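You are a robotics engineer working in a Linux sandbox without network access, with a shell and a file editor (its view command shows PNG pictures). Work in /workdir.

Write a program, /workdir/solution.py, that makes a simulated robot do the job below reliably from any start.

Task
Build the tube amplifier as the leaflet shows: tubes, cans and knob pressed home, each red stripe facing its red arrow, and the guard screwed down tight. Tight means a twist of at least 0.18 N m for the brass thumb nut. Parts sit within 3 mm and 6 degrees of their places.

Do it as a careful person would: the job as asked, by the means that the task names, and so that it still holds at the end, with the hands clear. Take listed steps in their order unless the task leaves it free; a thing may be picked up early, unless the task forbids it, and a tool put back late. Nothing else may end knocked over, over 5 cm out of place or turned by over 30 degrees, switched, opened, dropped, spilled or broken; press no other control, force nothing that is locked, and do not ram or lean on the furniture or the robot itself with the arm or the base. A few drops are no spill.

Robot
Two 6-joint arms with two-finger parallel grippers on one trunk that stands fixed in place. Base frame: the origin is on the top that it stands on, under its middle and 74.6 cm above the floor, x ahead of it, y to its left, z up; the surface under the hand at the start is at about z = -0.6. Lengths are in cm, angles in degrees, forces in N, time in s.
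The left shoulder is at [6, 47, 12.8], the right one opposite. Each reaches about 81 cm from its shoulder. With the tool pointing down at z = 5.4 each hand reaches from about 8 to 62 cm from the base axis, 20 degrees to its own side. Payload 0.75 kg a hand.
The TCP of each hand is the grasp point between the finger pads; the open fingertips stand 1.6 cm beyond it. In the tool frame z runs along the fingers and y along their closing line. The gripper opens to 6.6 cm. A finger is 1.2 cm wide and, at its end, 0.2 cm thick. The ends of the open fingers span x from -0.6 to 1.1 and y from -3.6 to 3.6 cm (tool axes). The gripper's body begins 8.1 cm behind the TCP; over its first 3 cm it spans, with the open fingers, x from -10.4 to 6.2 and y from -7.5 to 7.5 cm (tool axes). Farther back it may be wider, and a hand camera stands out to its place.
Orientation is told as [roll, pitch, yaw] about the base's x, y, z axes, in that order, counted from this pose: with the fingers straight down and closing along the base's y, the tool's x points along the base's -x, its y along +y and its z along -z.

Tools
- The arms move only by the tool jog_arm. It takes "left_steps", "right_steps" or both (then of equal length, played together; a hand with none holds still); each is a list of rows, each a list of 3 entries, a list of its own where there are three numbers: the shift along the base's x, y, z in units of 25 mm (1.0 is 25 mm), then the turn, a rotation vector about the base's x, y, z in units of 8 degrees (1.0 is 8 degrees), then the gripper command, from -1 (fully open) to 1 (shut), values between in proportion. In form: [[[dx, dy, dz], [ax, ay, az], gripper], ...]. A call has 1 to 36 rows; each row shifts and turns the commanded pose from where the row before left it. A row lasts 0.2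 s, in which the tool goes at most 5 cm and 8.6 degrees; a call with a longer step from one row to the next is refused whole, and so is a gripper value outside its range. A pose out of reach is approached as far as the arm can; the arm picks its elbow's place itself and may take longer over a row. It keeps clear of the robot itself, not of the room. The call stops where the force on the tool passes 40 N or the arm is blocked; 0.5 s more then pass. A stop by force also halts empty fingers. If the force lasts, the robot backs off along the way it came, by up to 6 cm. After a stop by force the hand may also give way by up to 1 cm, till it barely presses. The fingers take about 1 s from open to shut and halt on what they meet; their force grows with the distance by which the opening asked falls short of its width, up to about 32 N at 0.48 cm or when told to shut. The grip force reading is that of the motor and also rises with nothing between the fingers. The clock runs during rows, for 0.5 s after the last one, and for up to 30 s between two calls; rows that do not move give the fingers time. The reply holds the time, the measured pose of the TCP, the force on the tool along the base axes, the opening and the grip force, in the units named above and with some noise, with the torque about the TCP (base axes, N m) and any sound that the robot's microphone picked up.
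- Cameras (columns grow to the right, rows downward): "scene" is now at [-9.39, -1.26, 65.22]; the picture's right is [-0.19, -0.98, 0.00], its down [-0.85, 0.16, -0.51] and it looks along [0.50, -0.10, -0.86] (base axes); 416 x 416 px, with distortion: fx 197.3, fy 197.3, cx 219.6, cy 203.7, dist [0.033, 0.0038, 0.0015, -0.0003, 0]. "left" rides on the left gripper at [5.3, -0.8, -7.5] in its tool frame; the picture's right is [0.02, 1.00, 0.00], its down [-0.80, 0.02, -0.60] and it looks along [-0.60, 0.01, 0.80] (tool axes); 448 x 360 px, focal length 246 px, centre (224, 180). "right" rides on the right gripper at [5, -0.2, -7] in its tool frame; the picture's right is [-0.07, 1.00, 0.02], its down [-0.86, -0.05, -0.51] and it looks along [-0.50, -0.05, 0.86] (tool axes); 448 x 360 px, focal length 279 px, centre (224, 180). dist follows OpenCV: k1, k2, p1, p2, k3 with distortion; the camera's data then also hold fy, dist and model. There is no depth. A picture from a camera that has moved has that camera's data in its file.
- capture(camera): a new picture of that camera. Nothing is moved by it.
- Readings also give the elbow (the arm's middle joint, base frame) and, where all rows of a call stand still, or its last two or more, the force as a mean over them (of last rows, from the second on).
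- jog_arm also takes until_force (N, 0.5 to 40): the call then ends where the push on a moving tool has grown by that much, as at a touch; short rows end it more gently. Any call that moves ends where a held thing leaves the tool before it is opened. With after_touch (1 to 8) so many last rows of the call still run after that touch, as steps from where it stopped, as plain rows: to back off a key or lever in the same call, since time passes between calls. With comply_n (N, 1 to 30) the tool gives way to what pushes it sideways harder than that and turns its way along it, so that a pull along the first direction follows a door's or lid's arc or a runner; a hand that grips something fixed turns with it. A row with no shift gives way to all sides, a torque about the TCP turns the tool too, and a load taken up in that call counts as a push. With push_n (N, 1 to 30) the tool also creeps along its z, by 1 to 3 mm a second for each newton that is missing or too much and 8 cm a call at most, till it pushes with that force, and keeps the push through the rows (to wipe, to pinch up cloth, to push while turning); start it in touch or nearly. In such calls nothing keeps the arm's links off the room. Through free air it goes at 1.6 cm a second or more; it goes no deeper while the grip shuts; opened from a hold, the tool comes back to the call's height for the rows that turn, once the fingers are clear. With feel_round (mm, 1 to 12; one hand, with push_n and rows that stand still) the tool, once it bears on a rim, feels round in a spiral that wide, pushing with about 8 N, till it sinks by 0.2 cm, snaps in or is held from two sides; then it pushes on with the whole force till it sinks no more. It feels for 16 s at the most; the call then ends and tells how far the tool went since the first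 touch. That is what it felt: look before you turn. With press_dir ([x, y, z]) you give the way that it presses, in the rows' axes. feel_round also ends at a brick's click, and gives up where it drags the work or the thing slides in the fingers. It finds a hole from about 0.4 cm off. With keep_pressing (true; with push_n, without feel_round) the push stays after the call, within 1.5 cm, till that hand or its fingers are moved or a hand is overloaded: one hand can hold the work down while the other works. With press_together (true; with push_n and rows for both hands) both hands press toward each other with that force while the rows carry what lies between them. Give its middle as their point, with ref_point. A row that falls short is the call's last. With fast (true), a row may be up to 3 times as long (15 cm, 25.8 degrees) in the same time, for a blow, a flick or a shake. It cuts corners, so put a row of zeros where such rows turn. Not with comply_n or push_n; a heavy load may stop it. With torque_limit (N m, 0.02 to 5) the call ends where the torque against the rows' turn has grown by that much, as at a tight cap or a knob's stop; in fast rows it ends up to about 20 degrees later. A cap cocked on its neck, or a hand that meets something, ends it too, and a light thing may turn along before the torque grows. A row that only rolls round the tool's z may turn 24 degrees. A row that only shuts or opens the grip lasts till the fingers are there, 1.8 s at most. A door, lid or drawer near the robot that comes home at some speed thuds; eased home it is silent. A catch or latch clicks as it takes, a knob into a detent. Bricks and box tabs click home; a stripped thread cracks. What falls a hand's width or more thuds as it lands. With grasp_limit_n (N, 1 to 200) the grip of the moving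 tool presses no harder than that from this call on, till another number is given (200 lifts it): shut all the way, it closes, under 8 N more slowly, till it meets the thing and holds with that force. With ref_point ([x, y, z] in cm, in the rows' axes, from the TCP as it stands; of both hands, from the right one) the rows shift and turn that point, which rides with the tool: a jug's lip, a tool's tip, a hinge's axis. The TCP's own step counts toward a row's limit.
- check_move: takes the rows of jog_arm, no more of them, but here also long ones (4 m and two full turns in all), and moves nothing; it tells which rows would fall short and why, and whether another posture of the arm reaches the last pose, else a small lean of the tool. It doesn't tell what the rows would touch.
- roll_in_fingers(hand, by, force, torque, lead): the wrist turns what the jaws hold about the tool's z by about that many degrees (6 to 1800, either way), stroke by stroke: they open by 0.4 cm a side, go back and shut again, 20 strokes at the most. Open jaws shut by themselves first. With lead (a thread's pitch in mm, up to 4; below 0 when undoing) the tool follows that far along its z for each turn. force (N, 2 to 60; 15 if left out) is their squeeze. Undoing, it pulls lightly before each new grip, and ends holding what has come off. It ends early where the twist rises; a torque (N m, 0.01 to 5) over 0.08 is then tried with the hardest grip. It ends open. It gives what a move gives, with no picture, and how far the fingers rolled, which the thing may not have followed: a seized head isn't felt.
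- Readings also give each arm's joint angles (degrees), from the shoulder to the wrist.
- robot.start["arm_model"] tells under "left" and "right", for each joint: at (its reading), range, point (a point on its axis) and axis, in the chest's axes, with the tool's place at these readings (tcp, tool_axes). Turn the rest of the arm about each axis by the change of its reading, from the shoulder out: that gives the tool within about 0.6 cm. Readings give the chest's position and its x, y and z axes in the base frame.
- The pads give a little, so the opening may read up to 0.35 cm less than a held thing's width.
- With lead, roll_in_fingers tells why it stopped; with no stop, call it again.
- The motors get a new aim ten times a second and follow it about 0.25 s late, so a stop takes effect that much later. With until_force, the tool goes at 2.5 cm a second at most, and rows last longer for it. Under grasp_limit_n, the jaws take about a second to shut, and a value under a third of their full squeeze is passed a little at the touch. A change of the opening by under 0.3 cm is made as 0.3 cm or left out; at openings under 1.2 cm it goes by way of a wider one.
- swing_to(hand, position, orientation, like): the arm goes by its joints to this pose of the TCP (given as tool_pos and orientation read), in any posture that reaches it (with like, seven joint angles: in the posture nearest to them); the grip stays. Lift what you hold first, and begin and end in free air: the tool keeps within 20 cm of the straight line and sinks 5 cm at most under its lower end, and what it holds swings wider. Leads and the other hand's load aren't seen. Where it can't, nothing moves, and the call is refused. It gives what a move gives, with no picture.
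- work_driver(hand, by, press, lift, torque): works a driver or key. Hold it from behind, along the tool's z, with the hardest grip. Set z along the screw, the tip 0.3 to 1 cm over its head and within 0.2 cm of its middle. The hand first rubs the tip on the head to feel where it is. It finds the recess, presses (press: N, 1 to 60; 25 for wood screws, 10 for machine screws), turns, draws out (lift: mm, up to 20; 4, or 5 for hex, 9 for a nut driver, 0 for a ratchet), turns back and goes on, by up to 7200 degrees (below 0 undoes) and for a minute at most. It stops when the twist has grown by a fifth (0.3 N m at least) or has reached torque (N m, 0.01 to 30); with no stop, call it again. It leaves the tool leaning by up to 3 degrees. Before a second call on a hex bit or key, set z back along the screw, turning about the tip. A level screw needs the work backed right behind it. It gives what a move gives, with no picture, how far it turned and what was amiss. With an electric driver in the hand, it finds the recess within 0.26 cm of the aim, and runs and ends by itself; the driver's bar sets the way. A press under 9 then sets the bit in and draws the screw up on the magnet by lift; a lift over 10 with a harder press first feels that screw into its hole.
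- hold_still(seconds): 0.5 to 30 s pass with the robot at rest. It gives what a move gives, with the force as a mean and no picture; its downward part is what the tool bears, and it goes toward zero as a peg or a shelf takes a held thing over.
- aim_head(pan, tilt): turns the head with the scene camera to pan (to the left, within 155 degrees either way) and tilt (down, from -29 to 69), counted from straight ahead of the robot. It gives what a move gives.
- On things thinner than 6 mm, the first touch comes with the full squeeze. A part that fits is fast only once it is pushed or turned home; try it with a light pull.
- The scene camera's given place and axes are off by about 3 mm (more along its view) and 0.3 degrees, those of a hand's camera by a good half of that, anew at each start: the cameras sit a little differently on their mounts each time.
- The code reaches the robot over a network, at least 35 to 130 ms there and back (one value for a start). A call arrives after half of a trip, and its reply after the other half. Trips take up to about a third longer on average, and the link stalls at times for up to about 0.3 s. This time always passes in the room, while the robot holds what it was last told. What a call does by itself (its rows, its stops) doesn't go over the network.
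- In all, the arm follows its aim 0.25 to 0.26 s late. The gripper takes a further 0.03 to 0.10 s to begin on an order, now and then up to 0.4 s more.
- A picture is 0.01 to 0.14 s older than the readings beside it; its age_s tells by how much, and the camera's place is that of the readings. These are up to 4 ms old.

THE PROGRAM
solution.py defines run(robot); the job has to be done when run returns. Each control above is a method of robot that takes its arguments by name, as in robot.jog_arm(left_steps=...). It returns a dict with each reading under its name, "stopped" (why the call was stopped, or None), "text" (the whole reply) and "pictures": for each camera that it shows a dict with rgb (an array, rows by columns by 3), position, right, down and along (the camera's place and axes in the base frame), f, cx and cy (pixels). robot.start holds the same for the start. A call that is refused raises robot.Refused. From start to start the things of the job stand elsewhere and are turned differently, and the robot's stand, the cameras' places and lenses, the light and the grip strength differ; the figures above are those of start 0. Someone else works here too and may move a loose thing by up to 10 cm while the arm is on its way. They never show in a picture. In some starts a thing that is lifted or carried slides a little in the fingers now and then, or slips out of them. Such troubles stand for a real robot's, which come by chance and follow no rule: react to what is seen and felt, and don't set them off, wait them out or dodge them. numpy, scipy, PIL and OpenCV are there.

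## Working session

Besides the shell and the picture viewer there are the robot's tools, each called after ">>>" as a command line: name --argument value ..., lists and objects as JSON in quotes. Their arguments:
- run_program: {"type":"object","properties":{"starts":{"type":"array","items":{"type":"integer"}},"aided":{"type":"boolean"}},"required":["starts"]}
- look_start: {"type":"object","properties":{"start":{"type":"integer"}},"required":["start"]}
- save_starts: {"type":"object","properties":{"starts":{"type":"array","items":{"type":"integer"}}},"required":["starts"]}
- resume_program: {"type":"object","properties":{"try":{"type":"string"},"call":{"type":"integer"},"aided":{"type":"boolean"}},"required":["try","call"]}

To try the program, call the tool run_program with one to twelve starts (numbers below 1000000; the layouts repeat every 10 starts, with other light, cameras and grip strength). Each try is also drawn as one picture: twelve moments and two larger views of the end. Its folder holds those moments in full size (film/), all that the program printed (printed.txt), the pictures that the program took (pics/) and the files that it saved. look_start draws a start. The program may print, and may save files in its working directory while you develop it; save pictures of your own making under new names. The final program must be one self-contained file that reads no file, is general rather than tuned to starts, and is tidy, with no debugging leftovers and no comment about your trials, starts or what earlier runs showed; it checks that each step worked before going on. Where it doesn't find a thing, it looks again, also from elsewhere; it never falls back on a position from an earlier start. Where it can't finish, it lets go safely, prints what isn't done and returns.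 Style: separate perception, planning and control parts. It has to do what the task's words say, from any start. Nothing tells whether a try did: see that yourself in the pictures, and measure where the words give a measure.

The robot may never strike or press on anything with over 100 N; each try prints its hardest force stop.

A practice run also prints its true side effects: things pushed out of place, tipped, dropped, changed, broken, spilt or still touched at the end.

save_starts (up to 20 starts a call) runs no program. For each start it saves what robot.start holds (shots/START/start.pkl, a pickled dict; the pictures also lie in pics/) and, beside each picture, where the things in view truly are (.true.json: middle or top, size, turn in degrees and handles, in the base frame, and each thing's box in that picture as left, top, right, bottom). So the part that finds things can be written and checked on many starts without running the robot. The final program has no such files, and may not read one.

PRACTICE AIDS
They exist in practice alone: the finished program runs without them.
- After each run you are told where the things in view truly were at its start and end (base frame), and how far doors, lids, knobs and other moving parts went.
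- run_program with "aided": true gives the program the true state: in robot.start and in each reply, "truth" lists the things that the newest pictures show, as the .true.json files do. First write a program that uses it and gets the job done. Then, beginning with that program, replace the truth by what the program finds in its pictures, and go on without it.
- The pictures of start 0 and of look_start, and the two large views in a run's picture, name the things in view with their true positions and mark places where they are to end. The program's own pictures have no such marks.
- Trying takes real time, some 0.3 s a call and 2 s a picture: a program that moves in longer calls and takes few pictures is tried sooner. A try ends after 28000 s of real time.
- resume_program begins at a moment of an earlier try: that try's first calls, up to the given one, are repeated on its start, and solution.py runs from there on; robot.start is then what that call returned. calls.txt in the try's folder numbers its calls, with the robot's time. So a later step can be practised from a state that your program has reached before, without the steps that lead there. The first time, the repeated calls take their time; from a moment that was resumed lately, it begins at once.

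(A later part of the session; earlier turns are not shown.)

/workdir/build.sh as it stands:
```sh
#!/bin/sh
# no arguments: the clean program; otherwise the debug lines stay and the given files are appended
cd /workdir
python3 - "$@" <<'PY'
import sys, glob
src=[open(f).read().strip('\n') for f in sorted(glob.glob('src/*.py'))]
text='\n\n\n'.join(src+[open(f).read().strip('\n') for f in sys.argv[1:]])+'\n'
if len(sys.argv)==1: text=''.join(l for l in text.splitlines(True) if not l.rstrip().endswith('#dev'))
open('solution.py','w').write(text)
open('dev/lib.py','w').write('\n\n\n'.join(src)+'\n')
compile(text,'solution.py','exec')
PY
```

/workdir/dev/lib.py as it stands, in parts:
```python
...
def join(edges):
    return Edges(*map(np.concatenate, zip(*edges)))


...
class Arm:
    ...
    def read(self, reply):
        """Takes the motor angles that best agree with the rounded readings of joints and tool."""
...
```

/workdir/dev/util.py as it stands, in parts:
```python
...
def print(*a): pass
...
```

>>> resume_program --try "037_start108" --call 1000 --aided true

```text
start 108: the program ran to its end; ended at 1819 s after 2 calls; force stops 0; side effects: wj amp tube1 is still touched; picture: runs/044_start108/film.png
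truly, at the start (base frame, cm): amplifier chassis middle [42.5, 6.3, 8.8], turned 104.0 degrees; guard pillar middle [48.2, -17.3, 5.6], turned -92.0 degrees; guard pillar middle [46.4, -23.6, 5.6], turned 92.0 degrees; tube guard middle [28.3, -23.7, 2.2], turned 93.0 degrees; large vacuum tube middle [40.4, 28.4, 2.1], turned 159.0 degrees; large vacuum tube middle [42.6, 36.8, 2.1], turned 171.0 degrees; small vacuum tube middle [23.8, 16.1, 1.6], turned -112.0 degrees; small vacuum tube middle [19.1, 20.6, 1.1], turned -32.0 degrees; capacitor can middle [34.7, 22.7, 3.8], turned -25.0 degrees; capacitor can middle [17.2, 34.5, 0.8], turned -110.0 degrees; brass thumb nut middle [39.9, -18.0, 1.3], turned 167.0 degrees; brass thumb nut middle [33.2, -33.5, 1.3], turned 33.0 degrees; volume knob middle [15.4, 25.6, 0.5], turned -108.0 degrees; duster middle [34.3, -53.7, 1.1], its own corners [[28.4, -51.9, 0.8], [29.4, -60.0, -0.3], [42.0, -46.8, -0.3], [36.4, -39.8, -0.2]], 32% lying open; amplifier project board middle [37.7, 2.5, 1.1], turned -87.0 degrees; amplifier leaflet middle [66.6, 17.4, 12.7], turned -89.0 degrees
truly, at the end (base frame, cm): amplifier chassis middle [42.5, 6.3, 8.8], turned 104.0 degrees; guard pillar middle [48.2, -17.3, 5.6], turned -92.0 degrees; guard pillar middle [45.3, -4.5, 24.0], turned 89.0 degrees; tube guard middle [28.2, -23.7, 2.2], turned 93.0 degrees; large vacuum tube middle [42.3, 9.0, 9.7], turned 100.0 degrees; large vacuum tube middle [43.6, 3.7, 9.7], turned 104.0 degrees; small vacuum tube middle [44.6, -0.4, 8.7], turned 172.0 degrees; small vacuum tube middle [41.3, 13.1, 8.7], turned 9.0 degrees; capacitor can middle [39.5, -2.9, 8.3], turned -6.0 degrees; capacitor can middle [35.6, 13.0, 8.4], turned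 -73.0 degrees; brass thumb nut middle [39.9, -18.1, 1.3], turned 167.0 degrees; brass thumb nut middle [33.2, -33.5, 1.3], turned 33.0 degrees; amplifier project board middle [37.6, 2.4, 1.1], turned -87.0 degrees; purple band t-shirt middle [29.6, 61.7, 4.0], its own corners (two of the hem, then the upper outer ends) [[16.6, 61.1, 0.0], [30.3, 64.2, -0.2], [19.9, 49.0, -0.3], [21.4, 67.7, -0.3]], the middle of its top edge [42.6, 59.4, 0.1], 13% lying open; amplifier leaflet middle [66.6, 17.4, 12.7], turned -89.0 degrees
left amplifier chassis [42.5, 6.3, 8.8] 104.0 0
left large vacuum tube [42.3, 9.0, 9.7] 100.0 0
left large vacuum tube [43.6, 3.7, 9.7] 104.0 0
right amplifier chassis [42.5, 6.3, 8.8] 104.0 0
right large vacuum tube [42.3, 9.0, 9.7] 100.0 0
right large vacuum tube [43.6, 3.7, 9.7] 104.0 0
```

>>> resume_program --try "037_start108" --call 1400 --aided true

```text
start 108: the program ran to its end; ended at 2493 s after 2 calls; force stops 0; side effects: wj amp guard is still touched; picture: runs/045_start108/film.png
truly, at the start (base frame, cm): amplifier chassis middle [42.5, 6.3, 8.8], turned 104.0 degrees; guard pillar middle [48.2, -17.3, 5.6], turned -92.0 degrees; guard pillar middle [46.4, -23.6, 5.6], turned 92.0 degrees; tube guard middle [28.3, -23.7, 2.2], turned 93.0 degrees; large vacuum tube middle [40.4, 28.4, 2.1], turned 159.0 degrees; large vacuum tube middle [42.6, 36.8, 2.1], turned 171.0 degrees; small vacuum tube middle [23.8, 16.1, 1.6], turned -112.0 degrees; small vacuum tube middle [19.1, 20.6, 1.1], turned -32.0 degrees; capacitor can middle [34.7, 22.7, 3.8], turned -25.0 degrees; capacitor can middle [17.2, 34.5, 0.8], turned -110.0 degrees; brass thumb nut middle [39.9, -18.0, 1.3], turned 167.0 degrees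; brass thumb nut middle [33.2, -33.5, 1.3], turned 33.0 degrees; volume knob middle [15.4, 25.6, 0.5], turned -108.0 degrees; duster middle [34.3, -53.7, 1.1], its own corners [[28.4, -51.9, 0.8], [29.4, -60.0, -0.3], [42.0, -46.8, -0.3], [36.4, -39.8, -0.2]], 32% lying open; amplifier project board middle [37.7, 2.5, 1.1], turned -87.0 degrees; amplifier leaflet middle [66.6, 17.4, 12.7], turned -89.0 degrees
truly, at the end (base frame, cm): amplifier chassis middle [42.5, 6.2, 8.8], turned 104.0 degrees; guard pillar middle [40.4, 16.5, 10.4], turned 109.0 degrees; guard pillar middle [45.4, -3.8, 10.4], turned 60.0 degrees; tube guard middle [42.9, 6.3, 15.8], turned 104.0 degrees; large vacuum tube middle [42.3, 9.0, 9.7], turned 100.0 degrees; large vacuum tube middle [43.6, 3.7, 9.7], turned 104.0 degrees; small vacuum tube middle [44.6, -0.4, 8.7], turned 172.0 degrees; small vacuum tube middle [41.3, 13.1, 8.7], turned 8.0 degrees; capacitor can middle [39.5, -2.9, 8.3], turned -6.0 degrees; capacitor can middle [35.6, 13.0, 8.4], turned -73.0 degrees; brass thumb nut middle [39.9, -18.1, 1.3], turned 167.0 degrees; brass thumb nut middle [45.4, -3.8, 17.2], turned -20.0 degrees; volume knob middle [48.6, 9.4, 6.9], turned -35.0 degrees; amplifier project board middle [37.7, 2.4, 1.1], turned -87.0 degrees; amplifier leaflet middle [66.6, 17.4, 12.7], turned -89.0 degrees; purple band t-shirt middle [29.6, 61.7, 4.0], its own corners (two of the hem, then the upper outer ends) [[16.6, 61.1, 0.0], [30.3, 64.2, -0.2], [19.9, 49.0, -0.3], [21.4, 67.7, -0.3]], the middle of its top edge [42.6, 59.4, 0.1], 13% lying open
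left amplifier chassis [42.5, 6.2, 8.8] 104.0 0
left large vacuum tube [42.3, 9.0, 9.7] 100.0 0
left large vacuum tube [43.6, 3.7, 9.7] 104.0 0
right amplifier chassis [42.5, 6.2, 8.8] 104.0 0
right large vacuum tube [42.3, 9.0, 9.7] 100.0 0
right large vacuum tube [43.6, 3.7, 9.7] 104.0 0
```

```bash
cd /workdir; cat src/60_control.py | sed -n 1,282p
```

```text
# ======================================================================================
# Control: moving the soft arms accurately
# ======================================================================================

class Arm:
    """Drives one arm along joint paths, making up for the sag and the friction of its joints."""

    STIFFNESS = np.radians([43.0, 265.0, 227.0, 10.6, 37.0, 10.4])     # N m for a degree
    FRICTION = np.array([0.13, 0.50, 0.37, 0.07, 0.16, 0.11])          # degrees
    FRICTION_BY_LOAD = np.array([0.0, 0.075, 0.0, 0.25, 0.2, 0.0])     # degrees for a N m
    SAG = np.array([0.0, 0.26, 0.25, 0.0, 0.04, 0.0])
    SAG_BY_LOAD = np.array([0.0, 0.184, 0.0, 0.52, 0.39, 0.0])
    DRAG = 4.0                                                         # N by which the shoulder's friction is in doubt
    LEEWAY = np.array([0.08, 0.0, 0.08, 0.2, 0.2, 0.3])                # degrees
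    SHOULDER, ROLL = np.eye(6)[[1, 5]]
    FINGERS_DOWN = np.diag([-1.0, 1.0, -1.0])

    def __init__(self, robot, hand):
        self.robot, self.hand = robot, hand
        self.kinematics = Kinematics(hand, robot.start)     # as calibrated
        self.nominal = Kinematics(hand, robot.start)        # as the robot itself reckons
        self.load = self.grip = None     # the part in the fingers, and the tool's pose in its frame
        self.snapped = False             # something has been heard to snap in
        self.read(robot.start)
        picture = robot.start["pictures"].get(hand) or robot.capture(camera=hand)["pictures"][hand]
        self.colour_gains = np.ones(3)
        self.given_mount = inverse(self.kinematics.tool(self.motors)) @ camera_pose(picture)
        self.mount = self.given_mount
        self.sense = np.zeros(6)         # the way in which each joint last moved
        self.course = self.q             # the joint angles last aimed at
        self.command = None              # the motors' present aim, while it is known exactly
        self.strain = None               # while the tool bears on something: how far the aim lies beyond them
        self.asked_opening = self.opening
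        self.at_rest = True

    def read(self, reply):
        """Takes the motor angles that best agree with the rounded readings of joints and tool."""
        motors = np.delete(np.array(reply[self.hand + "_joint angles"], float), 2)
        attitude = Rotation.from_euler("xyz", reply[self.hand + "_orientation"], degrees=True)
        tool = self.nominal.tool(motors)
        spin = attitude * Rotation.from_matrix(self.FINGERS_DOWN @ tool[:3, :3].T)
        weights = np.repeat([1 / 0.01, 1 / np.radians(0.03)], 3)
        errors = np.r_[reply[self.hand + "_tool_pos"] - origin(tool), spin.as_rotvec()] * weights
        rows = np.radians(self.nominal.jacobian(motors)) * weights[:, None]
        self.motors = motors + np.linalg.solve(rows.T @ rows + np.eye(6) / 0.03 ** 2, rows.T @ errors)
        self.opening = reply[self.hand + "_opening"]
        self.torque = np.array(reply[self.hand + "_ft_torque"])
        self.snapped |= "snap" in str(reply.get("heard"))
        self.hindrance = reply["stopped"] or ("out of reach" if "out of reach" in reply["text"] else "")
        if self.hindrance:
            self.command, self.strain, self.sense = None, None, np.zeros(6)
        self.reply = reply  #dev
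        if self.load:
            self.load.pose = self.pose @ inverse(self.grip)
            if self.opening < 0.8:
                part, self.load = self.load, None
                raise Setback(f"the {part.kind.name} has slipped from the {self.hand} hand", part)

    def hold(self, part):
        """Notes that the part, at its present pose, rides with the tool."""
        self.load, self.grip = part, inverse(part.pose) @ self.pose

    @property
    def q(self):
        return self.motors + self.kinematics.offset

    @property
    def pose(self):
        return self.kinematics.tool(self.q)

    def posture(self, tool):
        """The joint angles for a tool pose."""
        q = self.kinematics.joints(tool)
        if not np.isfinite(q).all():
            raise Setback(f"the {self.hand} arm cannot reach its goal")
        return q

    def camera(self, q):
        return self.kinematics.tool(q) @ self.mount

    def aim(self, q, sense):
        """The motor aim under which joints that move in this sense come to rest at q."""
        load = self.kinematics.weight_torques(q)
        return (q - self.kinematics.offset - self.SAG - self.SAG_BY_LOAD * load
                + sense * (self.FRICTION + self.FRICTION_BY_LOAD * np.abs(load)))

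    def rows(self, aims):
        poses = self.nominal.tool(aims)
        shifts = np.diff(origin(poses), axis=0) / 2.5
        turns = untwist(poses[1:] @ inverse(poses[:-1]))[:, 3:] / 8.0
        grip = float(np.clip(1 - 2 * self.asked_opening / FULL_OPENING, -1, 1))
        return [[a.tolist(), b.tolist(), grip] for a, b in zip(shifts, turns)]

    def admits(self, waypoints):
        """Whether the robot finds the way through these joint waypoints clear of its own body."""
        path = self.paced(np.array([self.q, *waypoints]), 3.5)
        path = path[np.linspace(0, len(path) - 1, min(len(path), 30)).round().astype(int)]
        rows = self.rows(np.array([self.aim(self.q, self.sense), *self.aim(path, 0)]))
        return "would meet" not in self.robot.check_move(**{self.hand + "_steps": rows})["text"]

    def anchor(self):
        """Gives the motors their aim afresh, so that it is known exactly. Only then can one joint be
        turned far without stirring the others."""
        command = self.aim(self.q, self.sense)
        tool = self.nominal.tool(command)
        angles = Rotation.from_matrix(tool[:3, :3] @ self.FINGERS_DOWN).as_euler("xyz", degrees=True)
        self.read(self.robot.swing_to(hand=self.hand, position=origin(tool).tolist(), orientation=angles.tolist(),
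                                      like=np.insert(command, 2, 0).tolist()))
        self.command = command

    def send(self, aims, **options):
        """Moves the motors' aim as from the first of these through the others. Returns False if the
        robot cut the move short."""
        aims, rows = np.array(aims), []
        if self.command is not None:
            aims += self.command - aims[0]
            self.command = aims[-1]
        for step, spin, grip in self.rows(aims):
            pieces = int(max(norm(step) / 1.9, norm(spin) / 1.03)) + 1
            rows += [[np.divide(step, pieces).tolist(), np.divide(spin, pieces).tolist(), grip]] * pieces
        for first in range(0, len(rows), 36):
            reply = self.robot.jog_arm(**{self.hand + "_steps": rows[first:first + 36]}, **options)
            self.read(reply)
            if self.hindrance:
                return False
        return True

    def paced(self, knots, speed):
        """One set of joint angles for each row, easing in and out, at `speed` cm a row at most."""
        dense = np.concatenate([np.linspace(a, b, 24, endpoint=False) for a, b in zip(knots, knots[1:])]
                               + [knots[-1:]])
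        poses = self.kinematics.tool(dense)
        steps = untwist(inverse(poses[:-1]) @ poses[1:])
        lengths = np.maximum.reduce([norm(steps[:, :3]), norm(steps[:, 3:]) / 1.8,
                                     np.abs(np.diff(dense, axis=0)).max(1) / 2.2])
        way = np.r_[0, np.cumsum(lengths + 1e-9)]
        count = int(np.ceil(way[-1] / speed + (1.3 if way[-1] > speed / 2 else 0)))
        shares = np.minimum.reduce([np.ones(count), 0.6 * np.arange(1, count + 1), 0.37 * np.arange(count, 0, -1)])
        stations = np.cumsum(shares) / shares.sum() * way[-1]
        return np.column_stack([np.interp(stations, way, angles) for angles in dense.T])

    def follow(self, waypoints, speed=3.5, rest=0, strain=None, **options):
        """Goes through joint waypoints, then stays for `rest` rows.

        A move with a strain is one in touch with something: the motors' aim ends so far beyond the
        last waypoint, and the next move starts from that aim.
        """
        start, former = (self.q, np.zeros(6)) if self.strain is None else (self.course, self.strain)
        path = np.array([start, *self.paced(np.array([start, *waypoints]), speed)])
        senses = [self.sense]
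        for change in np.diff(path, axis=0):
            senses.append(np.where(np.abs(change) > 0.004, np.sign(change), senses[-1]))
        strains = np.linspace(former, np.zeros(6) if strain is None else strain, len(path))
        aims = list(self.aim(path, np.array(senses)) + strains)
        self.sense, self.course, self.strain, self.at_rest = senses[-1], path[-1], strain, rest >= 3
        return self.send(aims + aims[-1:] * rest, **options)

    @property
    def startled(self):
        """Whether the last move was cut short only because empty fingers lost touch with something."""
        return "left the tool" in str(self.hindrance)

    def glide(self, target, speed=1.0, rest=0):
        """Goes straight to a tool pose."""
        for _ in range(3):
            self.relax()
            step = untwist(inverse(self.pose) @ target)
            count = int(np.ceil(max(norm(step[:3]), norm(step[3:]) / 3) + 1e-6))
            path = self.kinematics.joints(self.pose @ twist(np.outer(np.arange(1, count + 1) / count, step)))
            if self.kinematics.slack(path).min() < -3 or np.abs(np.diff([self.q, *path], axis=0)).max() > 40:
                break
            if self.follow(path, speed, rest):
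                return
            if not self.startled:
                break
        raise Setback(f"the {self.hand} arm could not go straight to its goal")

    def back_off(self):
        """Draws the tool back along its fingers, or lifts it where the joints do not allow that."""
        poses = self.pose @ shift(z=-np.arange(5.5, 2.9, -0.5))
        within = self.kinematics.slack(self.kinematics.joints(poses)) > -1
        if within.any():
            self.glide(poses[np.argmax(within)], speed=1.2)
        else:
            self.rise(3.5)

    def lifted(self, q, height):
        """The joint angles at which the shoulder alone has raised the tool by the height."""
        return q + self.SHOULDER * height / np.radians(self.kinematics.jacobian(q)[2, 1])

    def above(self, tool, height):
        """The pose from which a dip by the height leads to a tool pose."""
        return self.kinematics.tool(self.lifted(self.posture(tool), height))

    def rise(self, height):
        self.relax()
        self.follow([self.lifted(self.q, height)], 0.5, 2)

    def dip(self, travel, force, line=None):
        """Lowers the tool by the shoulder alone, step by step, till it has gone so far, bears down with
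        the force, or something snaps in; it then goes on bearing down. Given the joint angles of a line
        to keep to, the other joints are steered there under the load, which is eased while they stray."""
        self.relax()
        start, floor = self.q, origin(self.pose)[2] - travel
        jacobian = self.kinematics.jacobian(start)
        give = -jacobian[2] / 100 / self.STIFFNESS     # degrees for a newton
        stride = (self.lifted(start, -0.25) - start)[1] / give[1]
        aimed, push, astray, idle, stay, arrived = 0.0, 0.0, 0.0, None, np.zeros(6), travel < 0.1 or self.snapped
        trace = []  #dev
        top = self.pose  #dev
        for _ in range(32):
            if arrived and astray < 0.15:
                break
            step = 0.0 if arrived else min(stride + 0.3 * push, force - push + 1.0, 6.0 if line is None else 3.5)
            aimed += step * (np.clip((0.27 - astray) / 0.13, -1, 1) if push > 8 else 1)
            strain = (stay + 0.85 * give * push) * (1 - self.SHOULDER)
            if not self.follow([start + self.SHOULDER * give * aimed], 0.3, 2, strain):
                break
            went = (self.q - start)[1] / give[1]
            if idle is None and went > 0.2 * stride:
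                idle = np.clip(aimed - went, -self.DRAG, self.DRAG)
            push = max(aimed - went - (self.DRAG if idle is None else idle), 0.0)
            arrived = arrived or origin(self.pose)[2] < floor + 0.1 or push >= force or self.snapped
            if line is not None and (push > 3 or arrived):
                miss = (line - self.q) * (1 - self.SHOULDER)
                stay = np.clip(stay + 0.7 * (miss - np.clip(miss, -self.LEEWAY, self.LEEWAY)), -2.5, 2.5)
                astray = norm(jacobian[:2] @ np.radians(miss))
            trace.append(f"{push:.0f}:{100 * origin(top - self.pose)[2]:.0f}/{100 * astray:.0f}")  #dev
        log("    dip", *trace[-14:], "snap" * self.snapped, "i", idle and round(idle), np.round(self.reply[self.hand + "_force"]))  #dev

    def roll(self, angle, speed=4.4, **options):
        """Turns the last joint alone by an angle, clockwise as seen along the fingers. Returns False if
        the robot cut the turn short."""
        start, strain = (self.q, np.zeros(6)) if self.strain is None else (self.course, self.strain)
        return self.follow([start + self.ROLL * self.kinematics.side * angle], speed, 2, strain, **options)

    def twist(self):
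        """What the last joint's turns have built up since the arm was last relaxed, in N m."""
        return 0.0 if self.strain is None else self.kinematics.side * (self.course - self.q)[5] * self.STIFFNESS[5]

    def relax(self):
        """Takes the aim back to where the tool is, so that it presses no more."""
        if self.strain is not None:
            aims = np.linspace(self.aim(self.course, self.sense) + self.strain, self.aim(self.q, 0), 4)
            self.sense, self.strain = np.zeros(6), None
            self.send([*aims, aims[-1]])

    def settle(self, target, point=np.zeros(3), tolerance=0.05, tries=6):
        """Creeps till a point of the tool is within the tolerance of where the target pose has it."""
        for _ in range(tries):
            miss = apply(target, point) - apply(self.pose, point)
            lean = untwist(target @ inverse(self.pose))[3:]
            if norm(miss * [1, 1, 0.3]) < tolerance and norm(lean) < 0.5 + 4 * tolerance:
                return
            self.follow([self.q + self.nudge(miss, lean, apply(self.pose, point))], rest=3)

    def nudge(self, miss, lean, point):
        """A small change of the joints that corrects the tool, reversing as few of them as it can."""
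        jacobian = self.kinematics.jacobian(self.q, point)
        weights = np.array([1, 1, 0.3, 0.12, 0.12, 0.12])
        rows = np.vstack([np.radians(jacobian[:3]), jacobian[3:]]) * weights[:, None]
        wanted = np.r_[miss, lean] * weights
        options = []
        for moving in itertools.product((0.0, 1.0), repeat=6):
            used = rows * moving
            change = np.linalg.solve(used.T @ used + 1e-3 * np.eye(6), used.T @ wanted)
            doubt = moving * (0.02 + 0.15 * self.FRICTION * (change * self.sense <= 0))
            options.append((np.sum((used @ change - wanted) ** 2) + np.sum((rows * doubt) ** 2), change))
        return min(options, key=lambda option: option[0])[1]

    def set_opening(self, opening, **options):
        self.asked_opening = opening
        self.at_rest = True
        return self.send([self.motors] * 3, **options)

    def look(self):
        """A picture from the hand's camera, with the arm at rest."""
        if not self.at_rest:
            self.read(self.robot.hold_still(seconds=0.6))
            self.at_rest = True
        picture = self.robot.capture(camera=self.hand)["pictures"][self.hand]
        return View(picture, self.camera(self.q), self.colour_gains)
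```

>>> resume_program --try "037_start108" --call 2164 --aided true

```text
start 108: the program ran to its end; ended at 3843 s after 2 calls; force stops 0; side effects: none; picture: runs/046_start108/film.png
truly, at the start (base frame, cm): amplifier chassis middle [42.5, 6.3, 8.8], turned 104.0 degrees; guard pillar middle [48.2, -17.3, 5.6], turned -92.0 degrees; guard pillar middle [46.4, -23.6, 5.6], turned 92.0 degrees; tube guard middle [28.3, -23.7, 2.2], turned 93.0 degrees; large vacuum tube middle [40.4, 28.4, 2.1], turned 159.0 degrees; large vacuum tube middle [42.6, 36.8, 2.1], turned 171.0 degrees; small vacuum tube middle [23.8, 16.1, 1.6], turned -112.0 degrees; small vacuum tube middle [19.1, 20.6, 1.1], turned -32.0 degrees; capacitor can middle [34.7, 22.7, 3.8], turned -25.0 degrees; capacitor can middle [17.2, 34.5, 0.8], turned -110.0 degrees; brass thumb nut middle [39.9, -18.0, 1.3], turned 167.0 degrees; brass thumb nut middle [33.2, -33.5, 1.3], turned 33.0 degrees; volume knob middle [15.4, 25.6, 0.5], turned -108.0 degrees; duster middle [34.3, -53.7, 1.1], its own corners [[28.4, -51.9, 0.8], [29.4, -60.0, -0.3], [42.0, -46.8, -0.3], [36.4, -39.8, -0.2]], 32% lying open; amplifier project board middle [37.7, 2.5, 1.1], turned -87.0 degrees; amplifier leaflet middle [66.6, 17.4, 12.7], turned -89.0 degrees
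truly, at the end (base frame, cm): amplifier chassis middle [43.1, 6.5, 8.8], turned 112.0 degrees; guard pillar middle [39.7, 16.4, 10.4], turned 116.0 degrees; guard pillar middle [47.3, -3.0, 10.4], turned 68.0 degrees; tube guard middle [43.5, 6.8, 15.7], turned 112.0 degrees; large vacuum tube middle [42.5, 9.2, 9.7], turned 107.0 degrees; large vacuum tube middle [44.5, 4.2, 9.7], turned 112.0 degrees; small vacuum tube middle [46.1, 0.2, 8.7], turned 179.0 degrees; small vacuum tube middle [40.9, 13.2, 8.7], turned 17.0 degrees; capacitor can middle [41.4, -3.0, 8.3], turned 1.0 degrees; capacitor can middle [35.4, 12.3, 8.3], turned -65.0 degrees; brass thumb nut middle [24.3, -0.1, 1.3], turned 121.0 degrees; brass thumb nut middle [47.3, -3.0, 16.9], turned 127.0 degrees; volume knob middle [48.8, 10.4, 6.9], turned -28.0 degrees; amplifier project board middle [37.6, 2.5, 1.1], turned -87.0 degrees; amplifier leaflet middle [66.6, 17.4, 12.7], turned -89.0 degrees; duster middle [34.3, -53.7, 1.1], its own corners [[28.4, -51.9, 0.8], [29.4, -60.0, -0.3], [42.0, -46.8, -0.3], [36.4, -39.8, -0.2]], 32% lying open
left amplifier chassis [43.1, 6.5, 8.8] 112.0 0
left large vacuum tube [42.5, 9.2, 9.7] 107.0 0
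left large vacuum tube [44.5, 4.2, 9.7] 112.0 0
right amplifier chassis [43.1, 6.5, 8.8] 112.0 0
right large vacuum tube [42.5, 9.2, 9.7] 107.0 0
right large vacuum tube [44.5, 4.2, 9.7] 112.0 0
```

```bash
cd /workdir; ./build.sh; sed -n 1,322p src/52_grasps.py
```

```text
# ======================================================================================
# Planning: how a part gets from where it lies to its seat
# ======================================================================================

def grip_pose(point, lean, reach):
    """The tool in a part's frame, closing along y. It leans from above toward -x, and the
    fingertips reach so far beyond the point."""
    return shift_by(point) @ turn("y", 180 - lean) @ shift(-FINGER_MIDDLE, 0, reach - FINGER[0, 0])


def reach_within(depth, lean):
    """How far fingers that lean may reach if no corner of them is to go deeper than this."""
    return (depth - 0.6 * abs(np.sin(np.radians(lean)))) / np.cos(np.radians(lean))


def grip_styles(kind, scale):
    """Ways to hold a part, apart from its symmetries: tool pose, width, how insecure the hold is,
    and how ill it suits the seating."""
    leans = np.array([-36, -26, -17, -9, 0, 9, 17, 26, 36])
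    if kind is GUARD:
        return [(grip_pose([x, 0, 0.25], lean, reach), 2 * scale * GUARD.HALF_WIDTH, cost + (x / 7) ** 2,
                 (lean / 30) ** 2 + (x / 5) ** 2)
                for x in (-8, -4, 0, 4, 8) for lean in leans
                for reach, cost in ((1.0, 0.0), (reach_within(0.2, lean), 1.5 + abs(lean) / 6))]
    styles = []
    if kind.pins:
        top = max(z1 for z0, _, z1, _, _ in kind.bands() if z1 - z0 > 2)
        styles += [(top - 0.9, lean, 1.0, 0.0, (lean / 18) ** 2) for lean in leans]
        heights = [1.0, top - 0.9]
    elif kind is PILLAR:
        styles += [(9.5, lean, 1.0, 0.0, 1.0) for lean in leans]
        styles += [(height, side * lean, 1.1, 0.0, height / 9) for height in (3.5, 6.5)
                   for side in (-1, 1) for lean in (45, 60, 75)]
        heights = [7.5]
    else:
        middle = kind.length / 2
        styles += [(middle, end + lean, reach_within(scale * middle - 0.35, lean), abs(lean) / 60,
                    np.inf if end else (lean / 18) ** 2) for end in (0, 180) for lean in leans]
        heights = [middle]
    for height, side in itertools.product(heights, (-90, 90)):
        depth = scale * kind.radius_at(height) - 0.3
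        styles += [(height, side + lean, reach_within(depth, lean), 0.2 + abs(lean) / 60, np.inf)
                   for lean in (-32, -16, 0, 16, 32)]
        styles += [(height, side, 1.1, 0.0, np.inf), (height, side, 0.3, 1.2, np.inf)]
    return [(grip_pose(scale * height * Z, lean, reach), 2 * scale * kind.radius_at(height), cost, seating)
            for height, lean, reach, cost, seating in styles]


def shortfall(gaps, least, ample):
    """The cost of gaps: none where they are ample, boundless below the least."""
    return np.where(gaps < least, np.inf, np.clip((ample - gaps) / (ample - least), 0, 1) ** 2)


class Grips:
    """All the ways to hold one kind of part. Arrays have a row for each symmetry and a column
    for each style."""

    def __init__(self, kind, scale):
        body = [solid.scaled(scale) for solid in kind.solids()]
        styles = [style for style in grip_styles(kind, scale) if clearance(carry(style[0], PALM_BALLS), body) > 0.3]
        poses, self.widths, self.costs, self.seating = map(np.array, zip(*styles))
        self.symmetries = sized(kind.symmetries(), scale)
        self.poses = self.symmetries[:, None] @ poses
        self.hand = hand_balls(self.widths.max() + 1.0)
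        self.passing = np.array([self.passing_costs(pose).min(0) for pose in poses])

    def passing_costs(self, given):
        """What it costs the other hand to take over with each grip from the given one."""
        giver = carry(given, self.hand)
        gaps = []
        for poses in self.poses:
            taker = carry(poses, self.hand)
            apart = cdist(taker[..., :3].reshape(-1, 3), giver[:, :3]) - giver[:, 3]
            gaps.append((apart.min(1).reshape(len(poses), -1) - taker[..., 3]).min(1))
        crowding = shortfall(angle_between(axis_of(self.poses), axis_of(given)), 55, 90)
        return 2.0 + self.costs + crowding + 2 * shortfall(np.array(gaps), 0.25, 1.0)


Pick = namedtuple("Pick", "cost part arm grip opening")
Handover = namedtuple("Handover", "cost grip meeting")
Placing = namedtuple("Placing", "cost pose")
Turning = namedtuple("Turning", "cost arm way opening")


def cheapest(options):
    return min(options, key=lambda option: option.cost, default=Placing(np.inf, None))


class Planner:
    """Chooses arms and grips by what they cost on the way to a seat."""

    BACK_OFF = shift(z=-5.5)
    SETTING_DOWN = 2.0
    # the hand's gap and the joints' slack at a seat; the usual ones allow for a grip that turns out otherwise
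    USUAL_MARGINS, LEAST_MARGINS = (0.1, 4.0), (-0.15, -1.0)
    # how much wider than a part the fingers come down, how far to its side, and the risk of that
    APPROACHES = ((2.0, 0.0, 0.0), (1.0, 0.0, 0.5), (0.5, 0.0, 1.5), (1.0, 0.5, 2.0), (1.0, -0.5, 2.0),
                  (0.6, 0.65, 3.0), (0.6, -0.65, 3.0))

    def __init__(self, arms, world):
        self.arms, self.world = arms, world
        self.known_grips = {}
        spins = twist(np.pad(Rotation.random(500, 0).as_rotvec(degrees=True), ((0, 0), (3, 0))))
        self.midair = (shift(*grid([20, 27, 34], [-14, 0, 14], [9, 13, 18, 26]))[:, None] @ spins).reshape(-1, 4, 4)

    def grips(self, kind):
        if kind not in self.known_grips:
            self.known_grips[kind] = Grips(kind, self.world.scale)
        return self.known_grips[kind]

    def way_costs(self, arm, stations, opening, solids, least, ample, slack=1.5):
        """What it costs the arm to pass through tool poses (first axis), by gaps and by joint limits."""
        q = arm.kinematics.joints(np.array(stations))
        costs = (shortfall(arm.kinematics.slack(q).min(0), slack, 14)
                 + shortfall(-np.nan_to_num(np.ptp(q, axis=0)[..., 3]), -70, -25))
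        usable = np.isfinite(costs)
        gaps = Space(arm.kinematics, solids, opening).gaps(q[:, usable], ample).min(0)
        costs[usable] += shortfall(gaps, least, ample) + 0.15 * effort(q[0, usable] - PARKED)
        return costs

    def seating_costs(self, arm, part, seat, grips, gap, slack):
        """What it costs the arm to seat the part when it holds it with each of these grips."""
        tools = self.world.seat_pose(seat) @ grips
        stations = [shift(z=lift) @ tools for lift in np.linspace(0, seat.entry + 1.5, 3)] + [tools @ shift(z=-3)]
        opening = self.grips(part.kind).widths.max() + 0.8
        return 2 * self.way_costs(arm, stations, opening, self.world.obstacles(part), gap, 0.7, slack)

    def prospects(self, part, seat):
        """For each arm and grip, the least cost from holding the part so to having it seated."""
        grips = self.grips(part.kind)
        for margins in (self.USUAL_MARGINS, self.LEAST_MARGINS):
            costs = {arm: grips.seating + self.seating_costs(arm, part, seat, grips.poses, *margins)
                     for arm in self.arms}
            if np.isfinite(list(costs.values())).any():
                break
        for arm in () if part.kind.keyed and part.oriented else self.arms:
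            costs[arm][:] = costs[arm].min(0)
        for giver, taker in [self.arms, self.arms[::-1]] * 2:
            ahead = costs[taker].min(0)
            costs[giver] = np.minimum(costs[giver], (grips.passing + ahead).min(1))
            if part.kind.squat:
                from_above = np.where(np.isfinite(grips.seating), 0, np.inf)
                costs[giver] = np.minimum(costs[giver], from_above + self.SETTING_DOWN + (ahead + grips.costs).min())
        return costs

    def picks(self, part, prospects):
        """Ways to take hold of a part where it rests, the best one first."""
        grips, world = self.grips(part.kind), self.world
        yielding = [other for other in world.parts if other is not part and other.yields]
        firm, soft = world.obstacles(part, *yielding), [solid for other in yielding for solid in world.shape_of(other)]
        picks = []
        for (room, aside, risk), arm in itertools.product(self.APPROACHES, self.arms):
            if cheapest(picks).cost < risk + min(costs.min() for costs in prospects.values()):
                break
            opening, holds = grips.widths.max() + room, grips.poses @ shift(y=aside)
            tools = part.pose @ holds
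            stations = np.array([tools, tools @ shift(z=-1.5), tools @ self.BACK_OFF, shift(z=3) @ tools])
            tipping = 4 * np.maximum(np.abs(tools[..., 2, 1]) - 0.13, 0)
            cramped = (1.8 - clearance(carry(tools, hand_balls(opening)), KEPT_CLEAR, 1.8)) ** 2
            costs = self.way_costs(arm, stations, opening, firm, -0.12, 0.4)
            costs += prospects[arm] + grips.costs + tipping + 1.5 * cramped + risk
            for index in map(tuple, np.argwhere(costs < costs.min() + 6)):
                balls = carry(stations[:2, *index], hand_balls(opening))
                shut = carry(tools[index], finger_balls(grips.widths.max()))
                brushing = 0.5 - clearance(balls, soft, 0.5).min()
                scraping = 0.15 - min(clearance(balls, firm, 0.15).min(), clearance(shut, firm, 0.15))
                picks.append(Pick(costs[index] + 4 * brushing + 15 * scraping, part, arm, holds[index], opening))
        return sorted(picks, key=lambda pick: pick.cost)

    def seatings(self, arm, seat):
        """The poses in its seat into which the arm can bring what it holds, however it is turned there."""
        part, grips = arm.load, self.grips(arm.load.kind)
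        misfits = untwist((inverse(grips.poses) @ arm.grip).reshape(-1, 4, 4)) / [1, 1, 1, 12, 12, 12]
        style = np.argmin(norm(misfits)) % len(grips.costs)
        costs = self.seating_costs(arm, part, seat, grips.symmetries @ arm.grip, *self.LEAST_MARGINS)
        return list(map(Placing, costs + grips.seating[style], self.world.seat_pose(seat) @ grips.symmetries))

    def seating(self, arm, seat):
        """The best pose in its seat for what the arm holds. The first one has the stripe at the arrow."""
        return cheapest(self.seatings(arm, seat)[:1 if arm.load.oriented else None])

    def pressing(self, part):
        """The best arm and pose for pressing on a part in its seat. A tube's dome is taken between the
        fingertips; on a flat top their lowest corners bear, on a line through its middle."""
        domed = bool(part.kind.wires)
        top, opening = self.world.scale * (part.kind.length - 0.15 * domed) * Z, 0.8 if domed else 1.3
        holds = np.concatenate([turn("z", np.arange(0, 360, 15)) @ grip_pose(top, lean, 0)
                                @ shift(-0.1 - (0 if domed else 0.5 * np.sign(lean))) for lean in range(-30, 31, 5)])
        stations = [self.world.seat_pose(part.seat) @ holds @ shift(z=-back) for back in (0, 1.5, 3.5)]
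        options = []
        for arm in self.arms:
            outward = unit((origin(part.pose) - arm.kinematics.shoulder) * [1, 1, 0])
            costs = (2 * self.way_costs(arm, stations, opening, self.world.obstacles(part), 0.1, 0.7)
                     + (angle_between(axis_of(stations[0]), -Z) / 18) ** 2
                     + 0.4 * (stations[0][:, :3, 1] @ outward) ** 2)
            options.append(Pick(costs.min(), part, arm, holds[np.argmin(costs)], opening))
        return cheapest(options)

    def roomier_side(self, arm, tool, offset):
        """The offset or its opposite: the one by which the hand has more room to be moved aside."""
        q = arm.kinematics.joints(shift_by([offset, -offset]) @ tool)
        gaps = Space(arm.kinematics, self.world.obstacles(arm.load), arm.opening).gaps(np.nan_to_num(q), 1.0)
        return (offset, -offset)[np.argmax(np.minimum(gaps, arm.kinematics.slack(q) / 5))]

    def stroke(self, part, arm, q, opening):
        """The longest clockwise turn of the wrist round a part for which there is room and in which the
        pads stay nearly upright: its joint angles on the way."""
        way = np.tile(q, (65, 1))
        way[:, 5] = arm.kinematics.offset[5] + arm.kinematics.side * np.linspace(-160, 160, len(way))
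        tools = arm.kinematics.tool(way)
        skew = np.abs(angle_between(tools[:, :3, 1], Z) - 90)
        free = Space(arm.kinematics, self.world.obstacles(part), opening).gaps(way, 0.3) > 0.1
        free &= (skew < max(5, 0.45 * skew.max())) & (np.arange(len(way)) < 60)
        runs = np.split(np.arange(len(way)), np.flatnonzero(~free))
        return way[max((run[free[run]] for run in runs), key=len)[-55:]]

    def turning(self, part):
        """The arm and grip, as upright as can be, with which the wrist turns a part in its seat."""
        opening, top = self.grips(part.kind).widths.max() + 0.9, self.world.scale * part.kind.length
        places = shift(*grid([0, -0.2, 0.2], [0, -0.2, 0.2], [0, 0.8])) @ self.world.seat_pose(part.seat)
        for lean in np.arange(0, 25, 1.5):
            depth = 1.0 - 0.012 * lean
            holds = (shift(z=top - depth / 2) @ turn("z", np.arange(0, 360, 15)) @ turn("y", 180 - lean)
                     @ shift(z=depth / 2 - FINGER[0, 0]))
            options = []
            for arm in self.arms:
                q = arm.kinematics.joints(places[:, None] @ holds)
                slack = arm.kinematics.slack(q * (1 - Arm.ROLL)).min(0)
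                way = self.stroke(part, arm, q[0, np.argmax(slack)], opening) if slack.max() > -0.3 else []
                if len(way) > 8:
                    options.append(Turning(-slack.max(), arm, way, opening))
            if options:
                return cheapest(options)
        raise Setback(f"no hand can turn the {part.kind.name}")

    def resting_places(self, arm):
        """Poses on free, level ground at which the arm can leave what it holds, the best one first."""
        part, world = arm.load, self.world
        symmetries = self.grips(part.kind).symmetries
        attitudes = np.concatenate([sized(poses[0], world.scale) @ symmetries for _, poses in part.kind.attitudes()])
        attitude = attitudes[np.argmin(axis_of(attitudes @ arm.grip)[:, 2])]
        body = landmarks(part.kind, world.scale, attitude)
        if part.kind is GUARD:
            attitude = shift(z=-body[:, 2].min()) @ attitude
        spots = free_spots(world, (29, 0), (12, 44), [part], 2.0)
        poses = shift_by(spots)[:, None] @ turn("z", np.arange(0, 360, 30)) @ attitude
        rim = apply(poses @ inverse(attitude), body + unit(body - body[0]))
        level = np.abs(world.ground(rim) - spots[:, None, None, 2]).max(-1) < 0.1
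        poses = poses[level]
        room = clearance(carry(poses, world.balls_of(part)), STAND + world.fixtures()[2:] + world.shapes(part), 4.0)
        stations = [poses @ arm.grip, poses @ arm.grip @ self.BACK_OFF]
        costs = (3 * shortfall(room, 0.5, 4.0)
                 + self.way_costs(arm, stations, arm.opening + 1.2, world.obstacles(part), -0.9, 0.3)
                 + np.max([norm(origin(poses) - other.kinematics.shoulder) for other in self.arms], 0) / 8)
        return [Placing(costs[k], poses[k]) for k in np.argsort(costs)[:np.isfinite(costs).sum()]]

    def setting_down(self, arm, prospects):
        """The best place to leave the held part for a new grip, by what it costs from there on."""
        part, held_at, options = arm.load, arm.load.pose, []
        for place in self.resting_places(arm):
            if len(options) < 3 and all(norm(origin(place.pose - other.pose)) > 5 for other in options):
                part.pose = place.pose
                options.append(Placing(self.SETTING_DOWN + cheapest(self.picks(part, prospects)).cost, place.pose))
        part.pose = held_at
        return cheapest(options)

    def meeting(self, giver, taker, grip):
        """The cheapest pose of the part, low over the open table, at which both hands can hold it."""
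        part = giver.load
        poses = self.midair @ shift_by(-origin(grip))
        costs = origin(poses @ grip)[:, 2] / 12
        holds = ((giver, giver.grip), (taker, grip))
        for arm, hold in holds:
            q = arm.kinematics.joints(poses @ hold)
            costs += shortfall(arm.kinematics.slack(q), 6, 25) + 0.4 * effort(np.nan_to_num(q - PARKED))
        order = np.argsort(costs)[:min(np.isfinite(costs).sum(), 700)]
        poses, costs = poses[order], costs[order]
        solids = self.world.obstacles(part)
        for arm, hold in holds:
            costs += self.way_costs(arm, [poses @ hold, poses @ hold @ self.BACK_OFF], 5.0, solids, 1.7, 3.0)
        return cheapest(map(Placing, costs + self.holding_costs(giver, poses), poses))

    def holding_costs(self, arm, poses):
        """How ill poses suit the held part, by its room and by what its hand's camera has behind it."""
        part, world = arm.load, self.world
        middles = apply(poses, landmarks(part.kind, world.scale, np.eye(4))[0])
        return (shortfall(clearance(carry(poses, world.balls_of(part)), world.obstacles(part)), 2.0, 3.0)
                + 0.7 * world.clutter(middles, unit(origin(poses @ arm.grip @ arm.mount) - middles)))

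    def showing(self, arm, sides, shunned):
        """The best pose, away from the shunned places, in which to show the held part to the other hand's
        camera. One of the sides, given in the tool's frame, is to face upward before a plain backdrop."""
        part, world = arm.load, self.world
        poses = self.midair @ shift_by(-landmarks(part.kind, world.scale, np.eye(4))[0])
        q = arm.kinematics.joints(poses @ arm.grip)
        watcher = next(other for other in self.arms if other is not arm)
        options = []
        for side in sides:
            ways = (poses @ arm.grip)[:, :3, :3] @ side
            usable = (ways[:, 2] > 0.5) & (arm.kinematics.slack(q) > 5)
            middles, ways, shown = origin(self.midair[usable]), ways[usable], poses[usable]
            costs = (self.way_costs(arm, [shown @ arm.grip], arm.opening, world.obstacles(part), 1.7, 3.0)
                     + self.holding_costs(arm, shown) + 1.5 * world.clutter(middles, ways) + middles[:, 2] / 12
                     + 0.3 * effort(q[usable] - arm.q) - 0.5 * dot(ways, unit(watcher.kinematics.shoulder - middles)))
            costs += sum(3 * np.exp(-(norm(middles - place) / 10) ** 2) for place in shunned)
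            options += map(Placing, costs, shown)
        return cheapest(options)

    def handover(self, giver, taker, ahead):
        """The best way to pass the part on, by what each of the taker's grips costs from there on."""
        grips = self.grips(giver.load.kind)
        costs = (grips.passing_costs(giver.grip) + ahead).ravel()
        options = []
        for index in np.argsort(costs)[:min(np.isfinite(costs).sum(), 40)]:
            grip = grips.poses.reshape(-1, 4, 4)[index]
            extra, meeting = self.meeting(giver, taker, grip)
            if np.isfinite(extra):
                options.append(Handover(costs[index] + 0.3 * extra, grip, meeting))
            if len(options) == 5:
                break
        return cheapest(options)
```

```bash
cd /workdir; cat dev/ty.py; ls -d runs/03[0-6]_* | tr '\n' ' '; python3 - <<'E'
import glob,re
for d in sorted(glob.glob('runs/03[03]_start*')):
    L=open(d+'/log.txt').read().split('\n'); sec=None; out=[]
    for l in L:
        if l.startswith('=='):
            if out: print(d[5:],sec,' | '.join(out))
            sec=l.split()[3] if 'large' in l else None; out=[]
        elif sec:
            m=re.match(r'\s*(felt True|pushed|pressed|misfit|checked|SETBACK)',l)
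            if m:
                t=re.search(r'T\[(.*?)\] t(\d+) y(-?\d+)',l)
                s=' '.join(x.replace('0.','.') for x in t.group(1).split())+' t'+t.group(2)+' y'+t.group(3) if t else l[:60]
                k=m.group(1)[:4]
                if k=='chec': k+=' '+' '.join(l.split()[1:4]); s=''
                out.append(k+' '+s)
            elif 'felt False' in l: out.append('x')
            elif '# snap' in l: out.append('SNAP')
E
```

```text
"""yaw of the large tubes against the chassis through their fitting"""
import sys,glob,re
for pat in sys.argv[1:]:
  for f in sorted(glob.glob(f'/workdir/runs/{pat}_*/log.txt')):
    cur=None; out=[]
    for l in open(f):
        if l.startswith('=='):
            cur=l.split()[3] if 'large tube' in l else None
            if cur: out.append('| '+cur)
        if not cur: continue
        m=re.search(r'^\s*(rim|felt True|checked|pushed|released|pressed|misfit).* y(-?\d+)\s*$',l)
        if m: out.append(m[1][:3]+m[2]+(' (%s)'%' '.join(l.split()[1:4]) if m[1]=='checked' else ''))
        if l.startswith('SETBACK'): out.append('SB')
        if 'readings' in l: out.append('r')
    print(f.split('/')[3][-2:],*out)
runs/030_start70 runs/030_start71 runs/030_start72 runs/030_start73 runs/030_start74 runs/030_start75 runs/030_start76 runs/030_start77 runs/030_start78 runs/030_start79 runs/030_start81 runs/030_start83 runs/031_start83 runs/032_start83 runs/033_start71 runs/033_start76 runs/033_start80 runs/033_start82 runs/033_start83 runs/033_start84 runs/033_start85 runs/033_start86 runs/033_start87 runs/033_start88 runs/033_start89 runs/033_start93 runs/034_start85 runs/035_start85 runs/036_start85 030_start70 V2 felt -. -.1 .2 t1 y-1 | SNAP | push -. . -. t0 y-2
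030_start70 V3 felt .3 .1 .3 t4 y0 | SNAP | push .1 -. -. t0 y0
030_start71 V2 x | x | x | x | x | felt .1 . .4 t1 y-2 | SNAP | push .1 . -. t0 y-2
030_start71 V3 felt . -. .3 t1 y4 | SNAP | push . -. -. t0 y4
030_start72 V2 felt . .1 .6 t1 y-1 | SNAP | push . -. .1 t0 y-1
030_start72 V3 felt -. -.1 .3 t0 y-1 | SNAP | push -. . .1 t0 y-1
030_start73 V2 x | x | x | x | x | x | x | x | x | x | x | x | x | x | felt .5 .1 .2 t8 y3 | push .5 .1 .2 t6 y3 | misf .1 .1 .2 t0 y4 | SNAP | pres .1 -. . t0 y4
030_start73 V3 felt -.1 . .3 t1 y-1 | SNAP | push . . . t0 y-1
030_start74 V2 felt . -. .1 t1 y-1 | SNAP | push . .1 -. t0 y-1
030_start74 V3 felt -.1 . .1 t1 y-1 | SNAP | push . . -. t0 y-1
030_start75 V2 x | felt -. -. .2 t0 y0 | SNAP | push .1 .1 . t0 y0
030_start75 V3 x | felt -. . .2 t1 y1 | SNAP | push -. . . t0 y1
030_start76 V2 SETB SETBACK 455 59 the stripe of the large tube in the left hand | SETB SETBACK 538 77 the stripe of the large tube in the left hand | felt -.1 -. .1 t1 y-1 | SNAP | push -.1 -. . t0 y-1
030_start76 V3 felt . . .2 t0 y0 | SNAP | push . . . t0 y0
030_start77 V2 felt . . .1 t0 y-1 | SNAP | push . . . t0 y-1
030_start77 V3 felt -. -.1 .1 t1 y-1 | SNAP | push -. . . t0 y-1
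030_start78 V2 felt . -.1 .3 t1 y1 | SNAP | push . . -. t0 y2
030_start78 V3 felt -. .1 .3 t1 y0 | SNAP | push -. -. -. t0 y-1
030_start79 V2 felt -. -. .3 t1 y1 | SNAP | push -. -. .1 t0 y1
030_start79 V3 felt .1 -. .2 t1 y0 | SNAP | push . -. .1 t0 y0
030_start81 V2 felt -. . .2 t0 y1 | SNAP | push .1 . -. t0 y1
030_start81 V3 felt . -. .3 t1 y-1 | SNAP | push . -. -. t0 y-1
030_start83 V2 felt -.1 -. .3 t2 y-1 | push -.1 -. .2 t2 y-1 | misf -. -. .2 t0 y-2 | SNAP | pres -. -. . t0 y-2
030_start83 V3 felt . -.1 .3 t1 y-1 | SNAP | push . . . t0 y-1
033_start71 V2 felt -. .1 .3 t0 y-1 | chec 2 -0.2 0.73  | SNAP | push .1 . . t0 y-1
033_start71 V3 felt .1 .1 .4 t1 y1 | chec 1 -0.4 1.0  | SNAP | push . -. . t0 y2
033_start76 V2 felt . -. .1 t1 y-1 | chec 2 -0.3 0.88  | SNAP | push . -. . t0 y-1
033_start76 V3 felt . . .1 t1 y0 | chec 2 0.2 0.99  | SNAP | push . . . t0 y0
033_start80 V2 felt .1 . .3 t0 y0 | chec 2 -25.5 0.04  | SNAP | push .1 . -. t0 y0
033_start80 V3 felt .1 -. .4 t1 y-1 | chec 2 0.8 0.66  | SNAP | push -. -. -. t0 y-1
033_start82 V2 felt -.1 -. .2 t1 y0 | chec 1 0.1 0.91  | SNAP | push -.1 .1 .1 t0 y0
033_start82 V3 felt -. . .2 t1 y-6 | chec 1 -6.4 0.56  | SNAP | push -. . .1 t0 y-6
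033_start83 V2 felt -. -. .3 t1 y-1 | chec 2 -0.7 1.0  | SNAP | push -. -. . t0 y-1
033_start83 V3 felt -.1 . .2 t0 y1 | chec 2 1.4 0.92  | push . . .2 t0 y1 | misf . . .2 t0 y1 | SNAP | pres . . . t0 y1
033_start84 V2 x | felt . .1 .3 t1 y0 | chec 2 0.7 0.97  | SNAP | push . .1 -. t0 y0
033_start84 V3 felt . .1 .3 t0 y0 | chec 2 -0.4 0.96  | SNAP | push . . -. t0 y0
033_start85 V2 felt .1 -. .1 t0 y0 | chec 2 1.4 0.88  | SNAP | push -. .1 . t0 y1
033_start85 V3 felt -.1 .1 .1 t1 y0 | chec 2 0.8 1.0  | SNAP | push -. . . t0 y0
033_start86 V2 felt -.1 -. .1 t0 y0 | chec 2 -0.0 0.88  | SNAP | push . -. . t0 y0
033_start86 V3 felt .1 -.1 .3 t1 y-1 | chec 2 -0.1 0.99  | SNAP | push . . . t0 y-1
033_start87 V2 SETB SETBACK 316 30 the large tube has slipped from the left hand | x | x | felt . -.1 .1 t1 y-3 | chec 2 -2.9 0.92  | SNAP | push . -.1 . t1 y-3
033_start87 V3 felt -. -.1 .1 t0 y1 | chec 2 1.7 1.0  | SNAP | push -. -.1 . t0 y1
033_start88 V2 x | felt . . .2 t1 y0 | chec 2 1.8 0.7  | SNAP | push . . -. t0 y0
033_start88 V3 felt -. -. .2 t1 y-1 | chec 2 0.1 0.0  | SNAP | push -. -. -. t0 y0
033_start89 V2 felt -. -. .3 t1 y0 | chec 1 0.1 0.94  | SNAP | push -. -. .1 t0 y0
033_start89 V3 felt .1 -. .3 t1 y0 | chec 2 0.7 0.95  | SNAP | push . -. .1 t0 y0
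033_start93 V2 felt -. -. .2 t1 y-1 | chec 2 -0.7 0.92  | SNAP | push -. .1 . t0 y0
033_start93 V3 x | felt . . .3 t1 y-1 | chec 2 -0.9 0.71  | SNAP | push . . . t0 y-1
```

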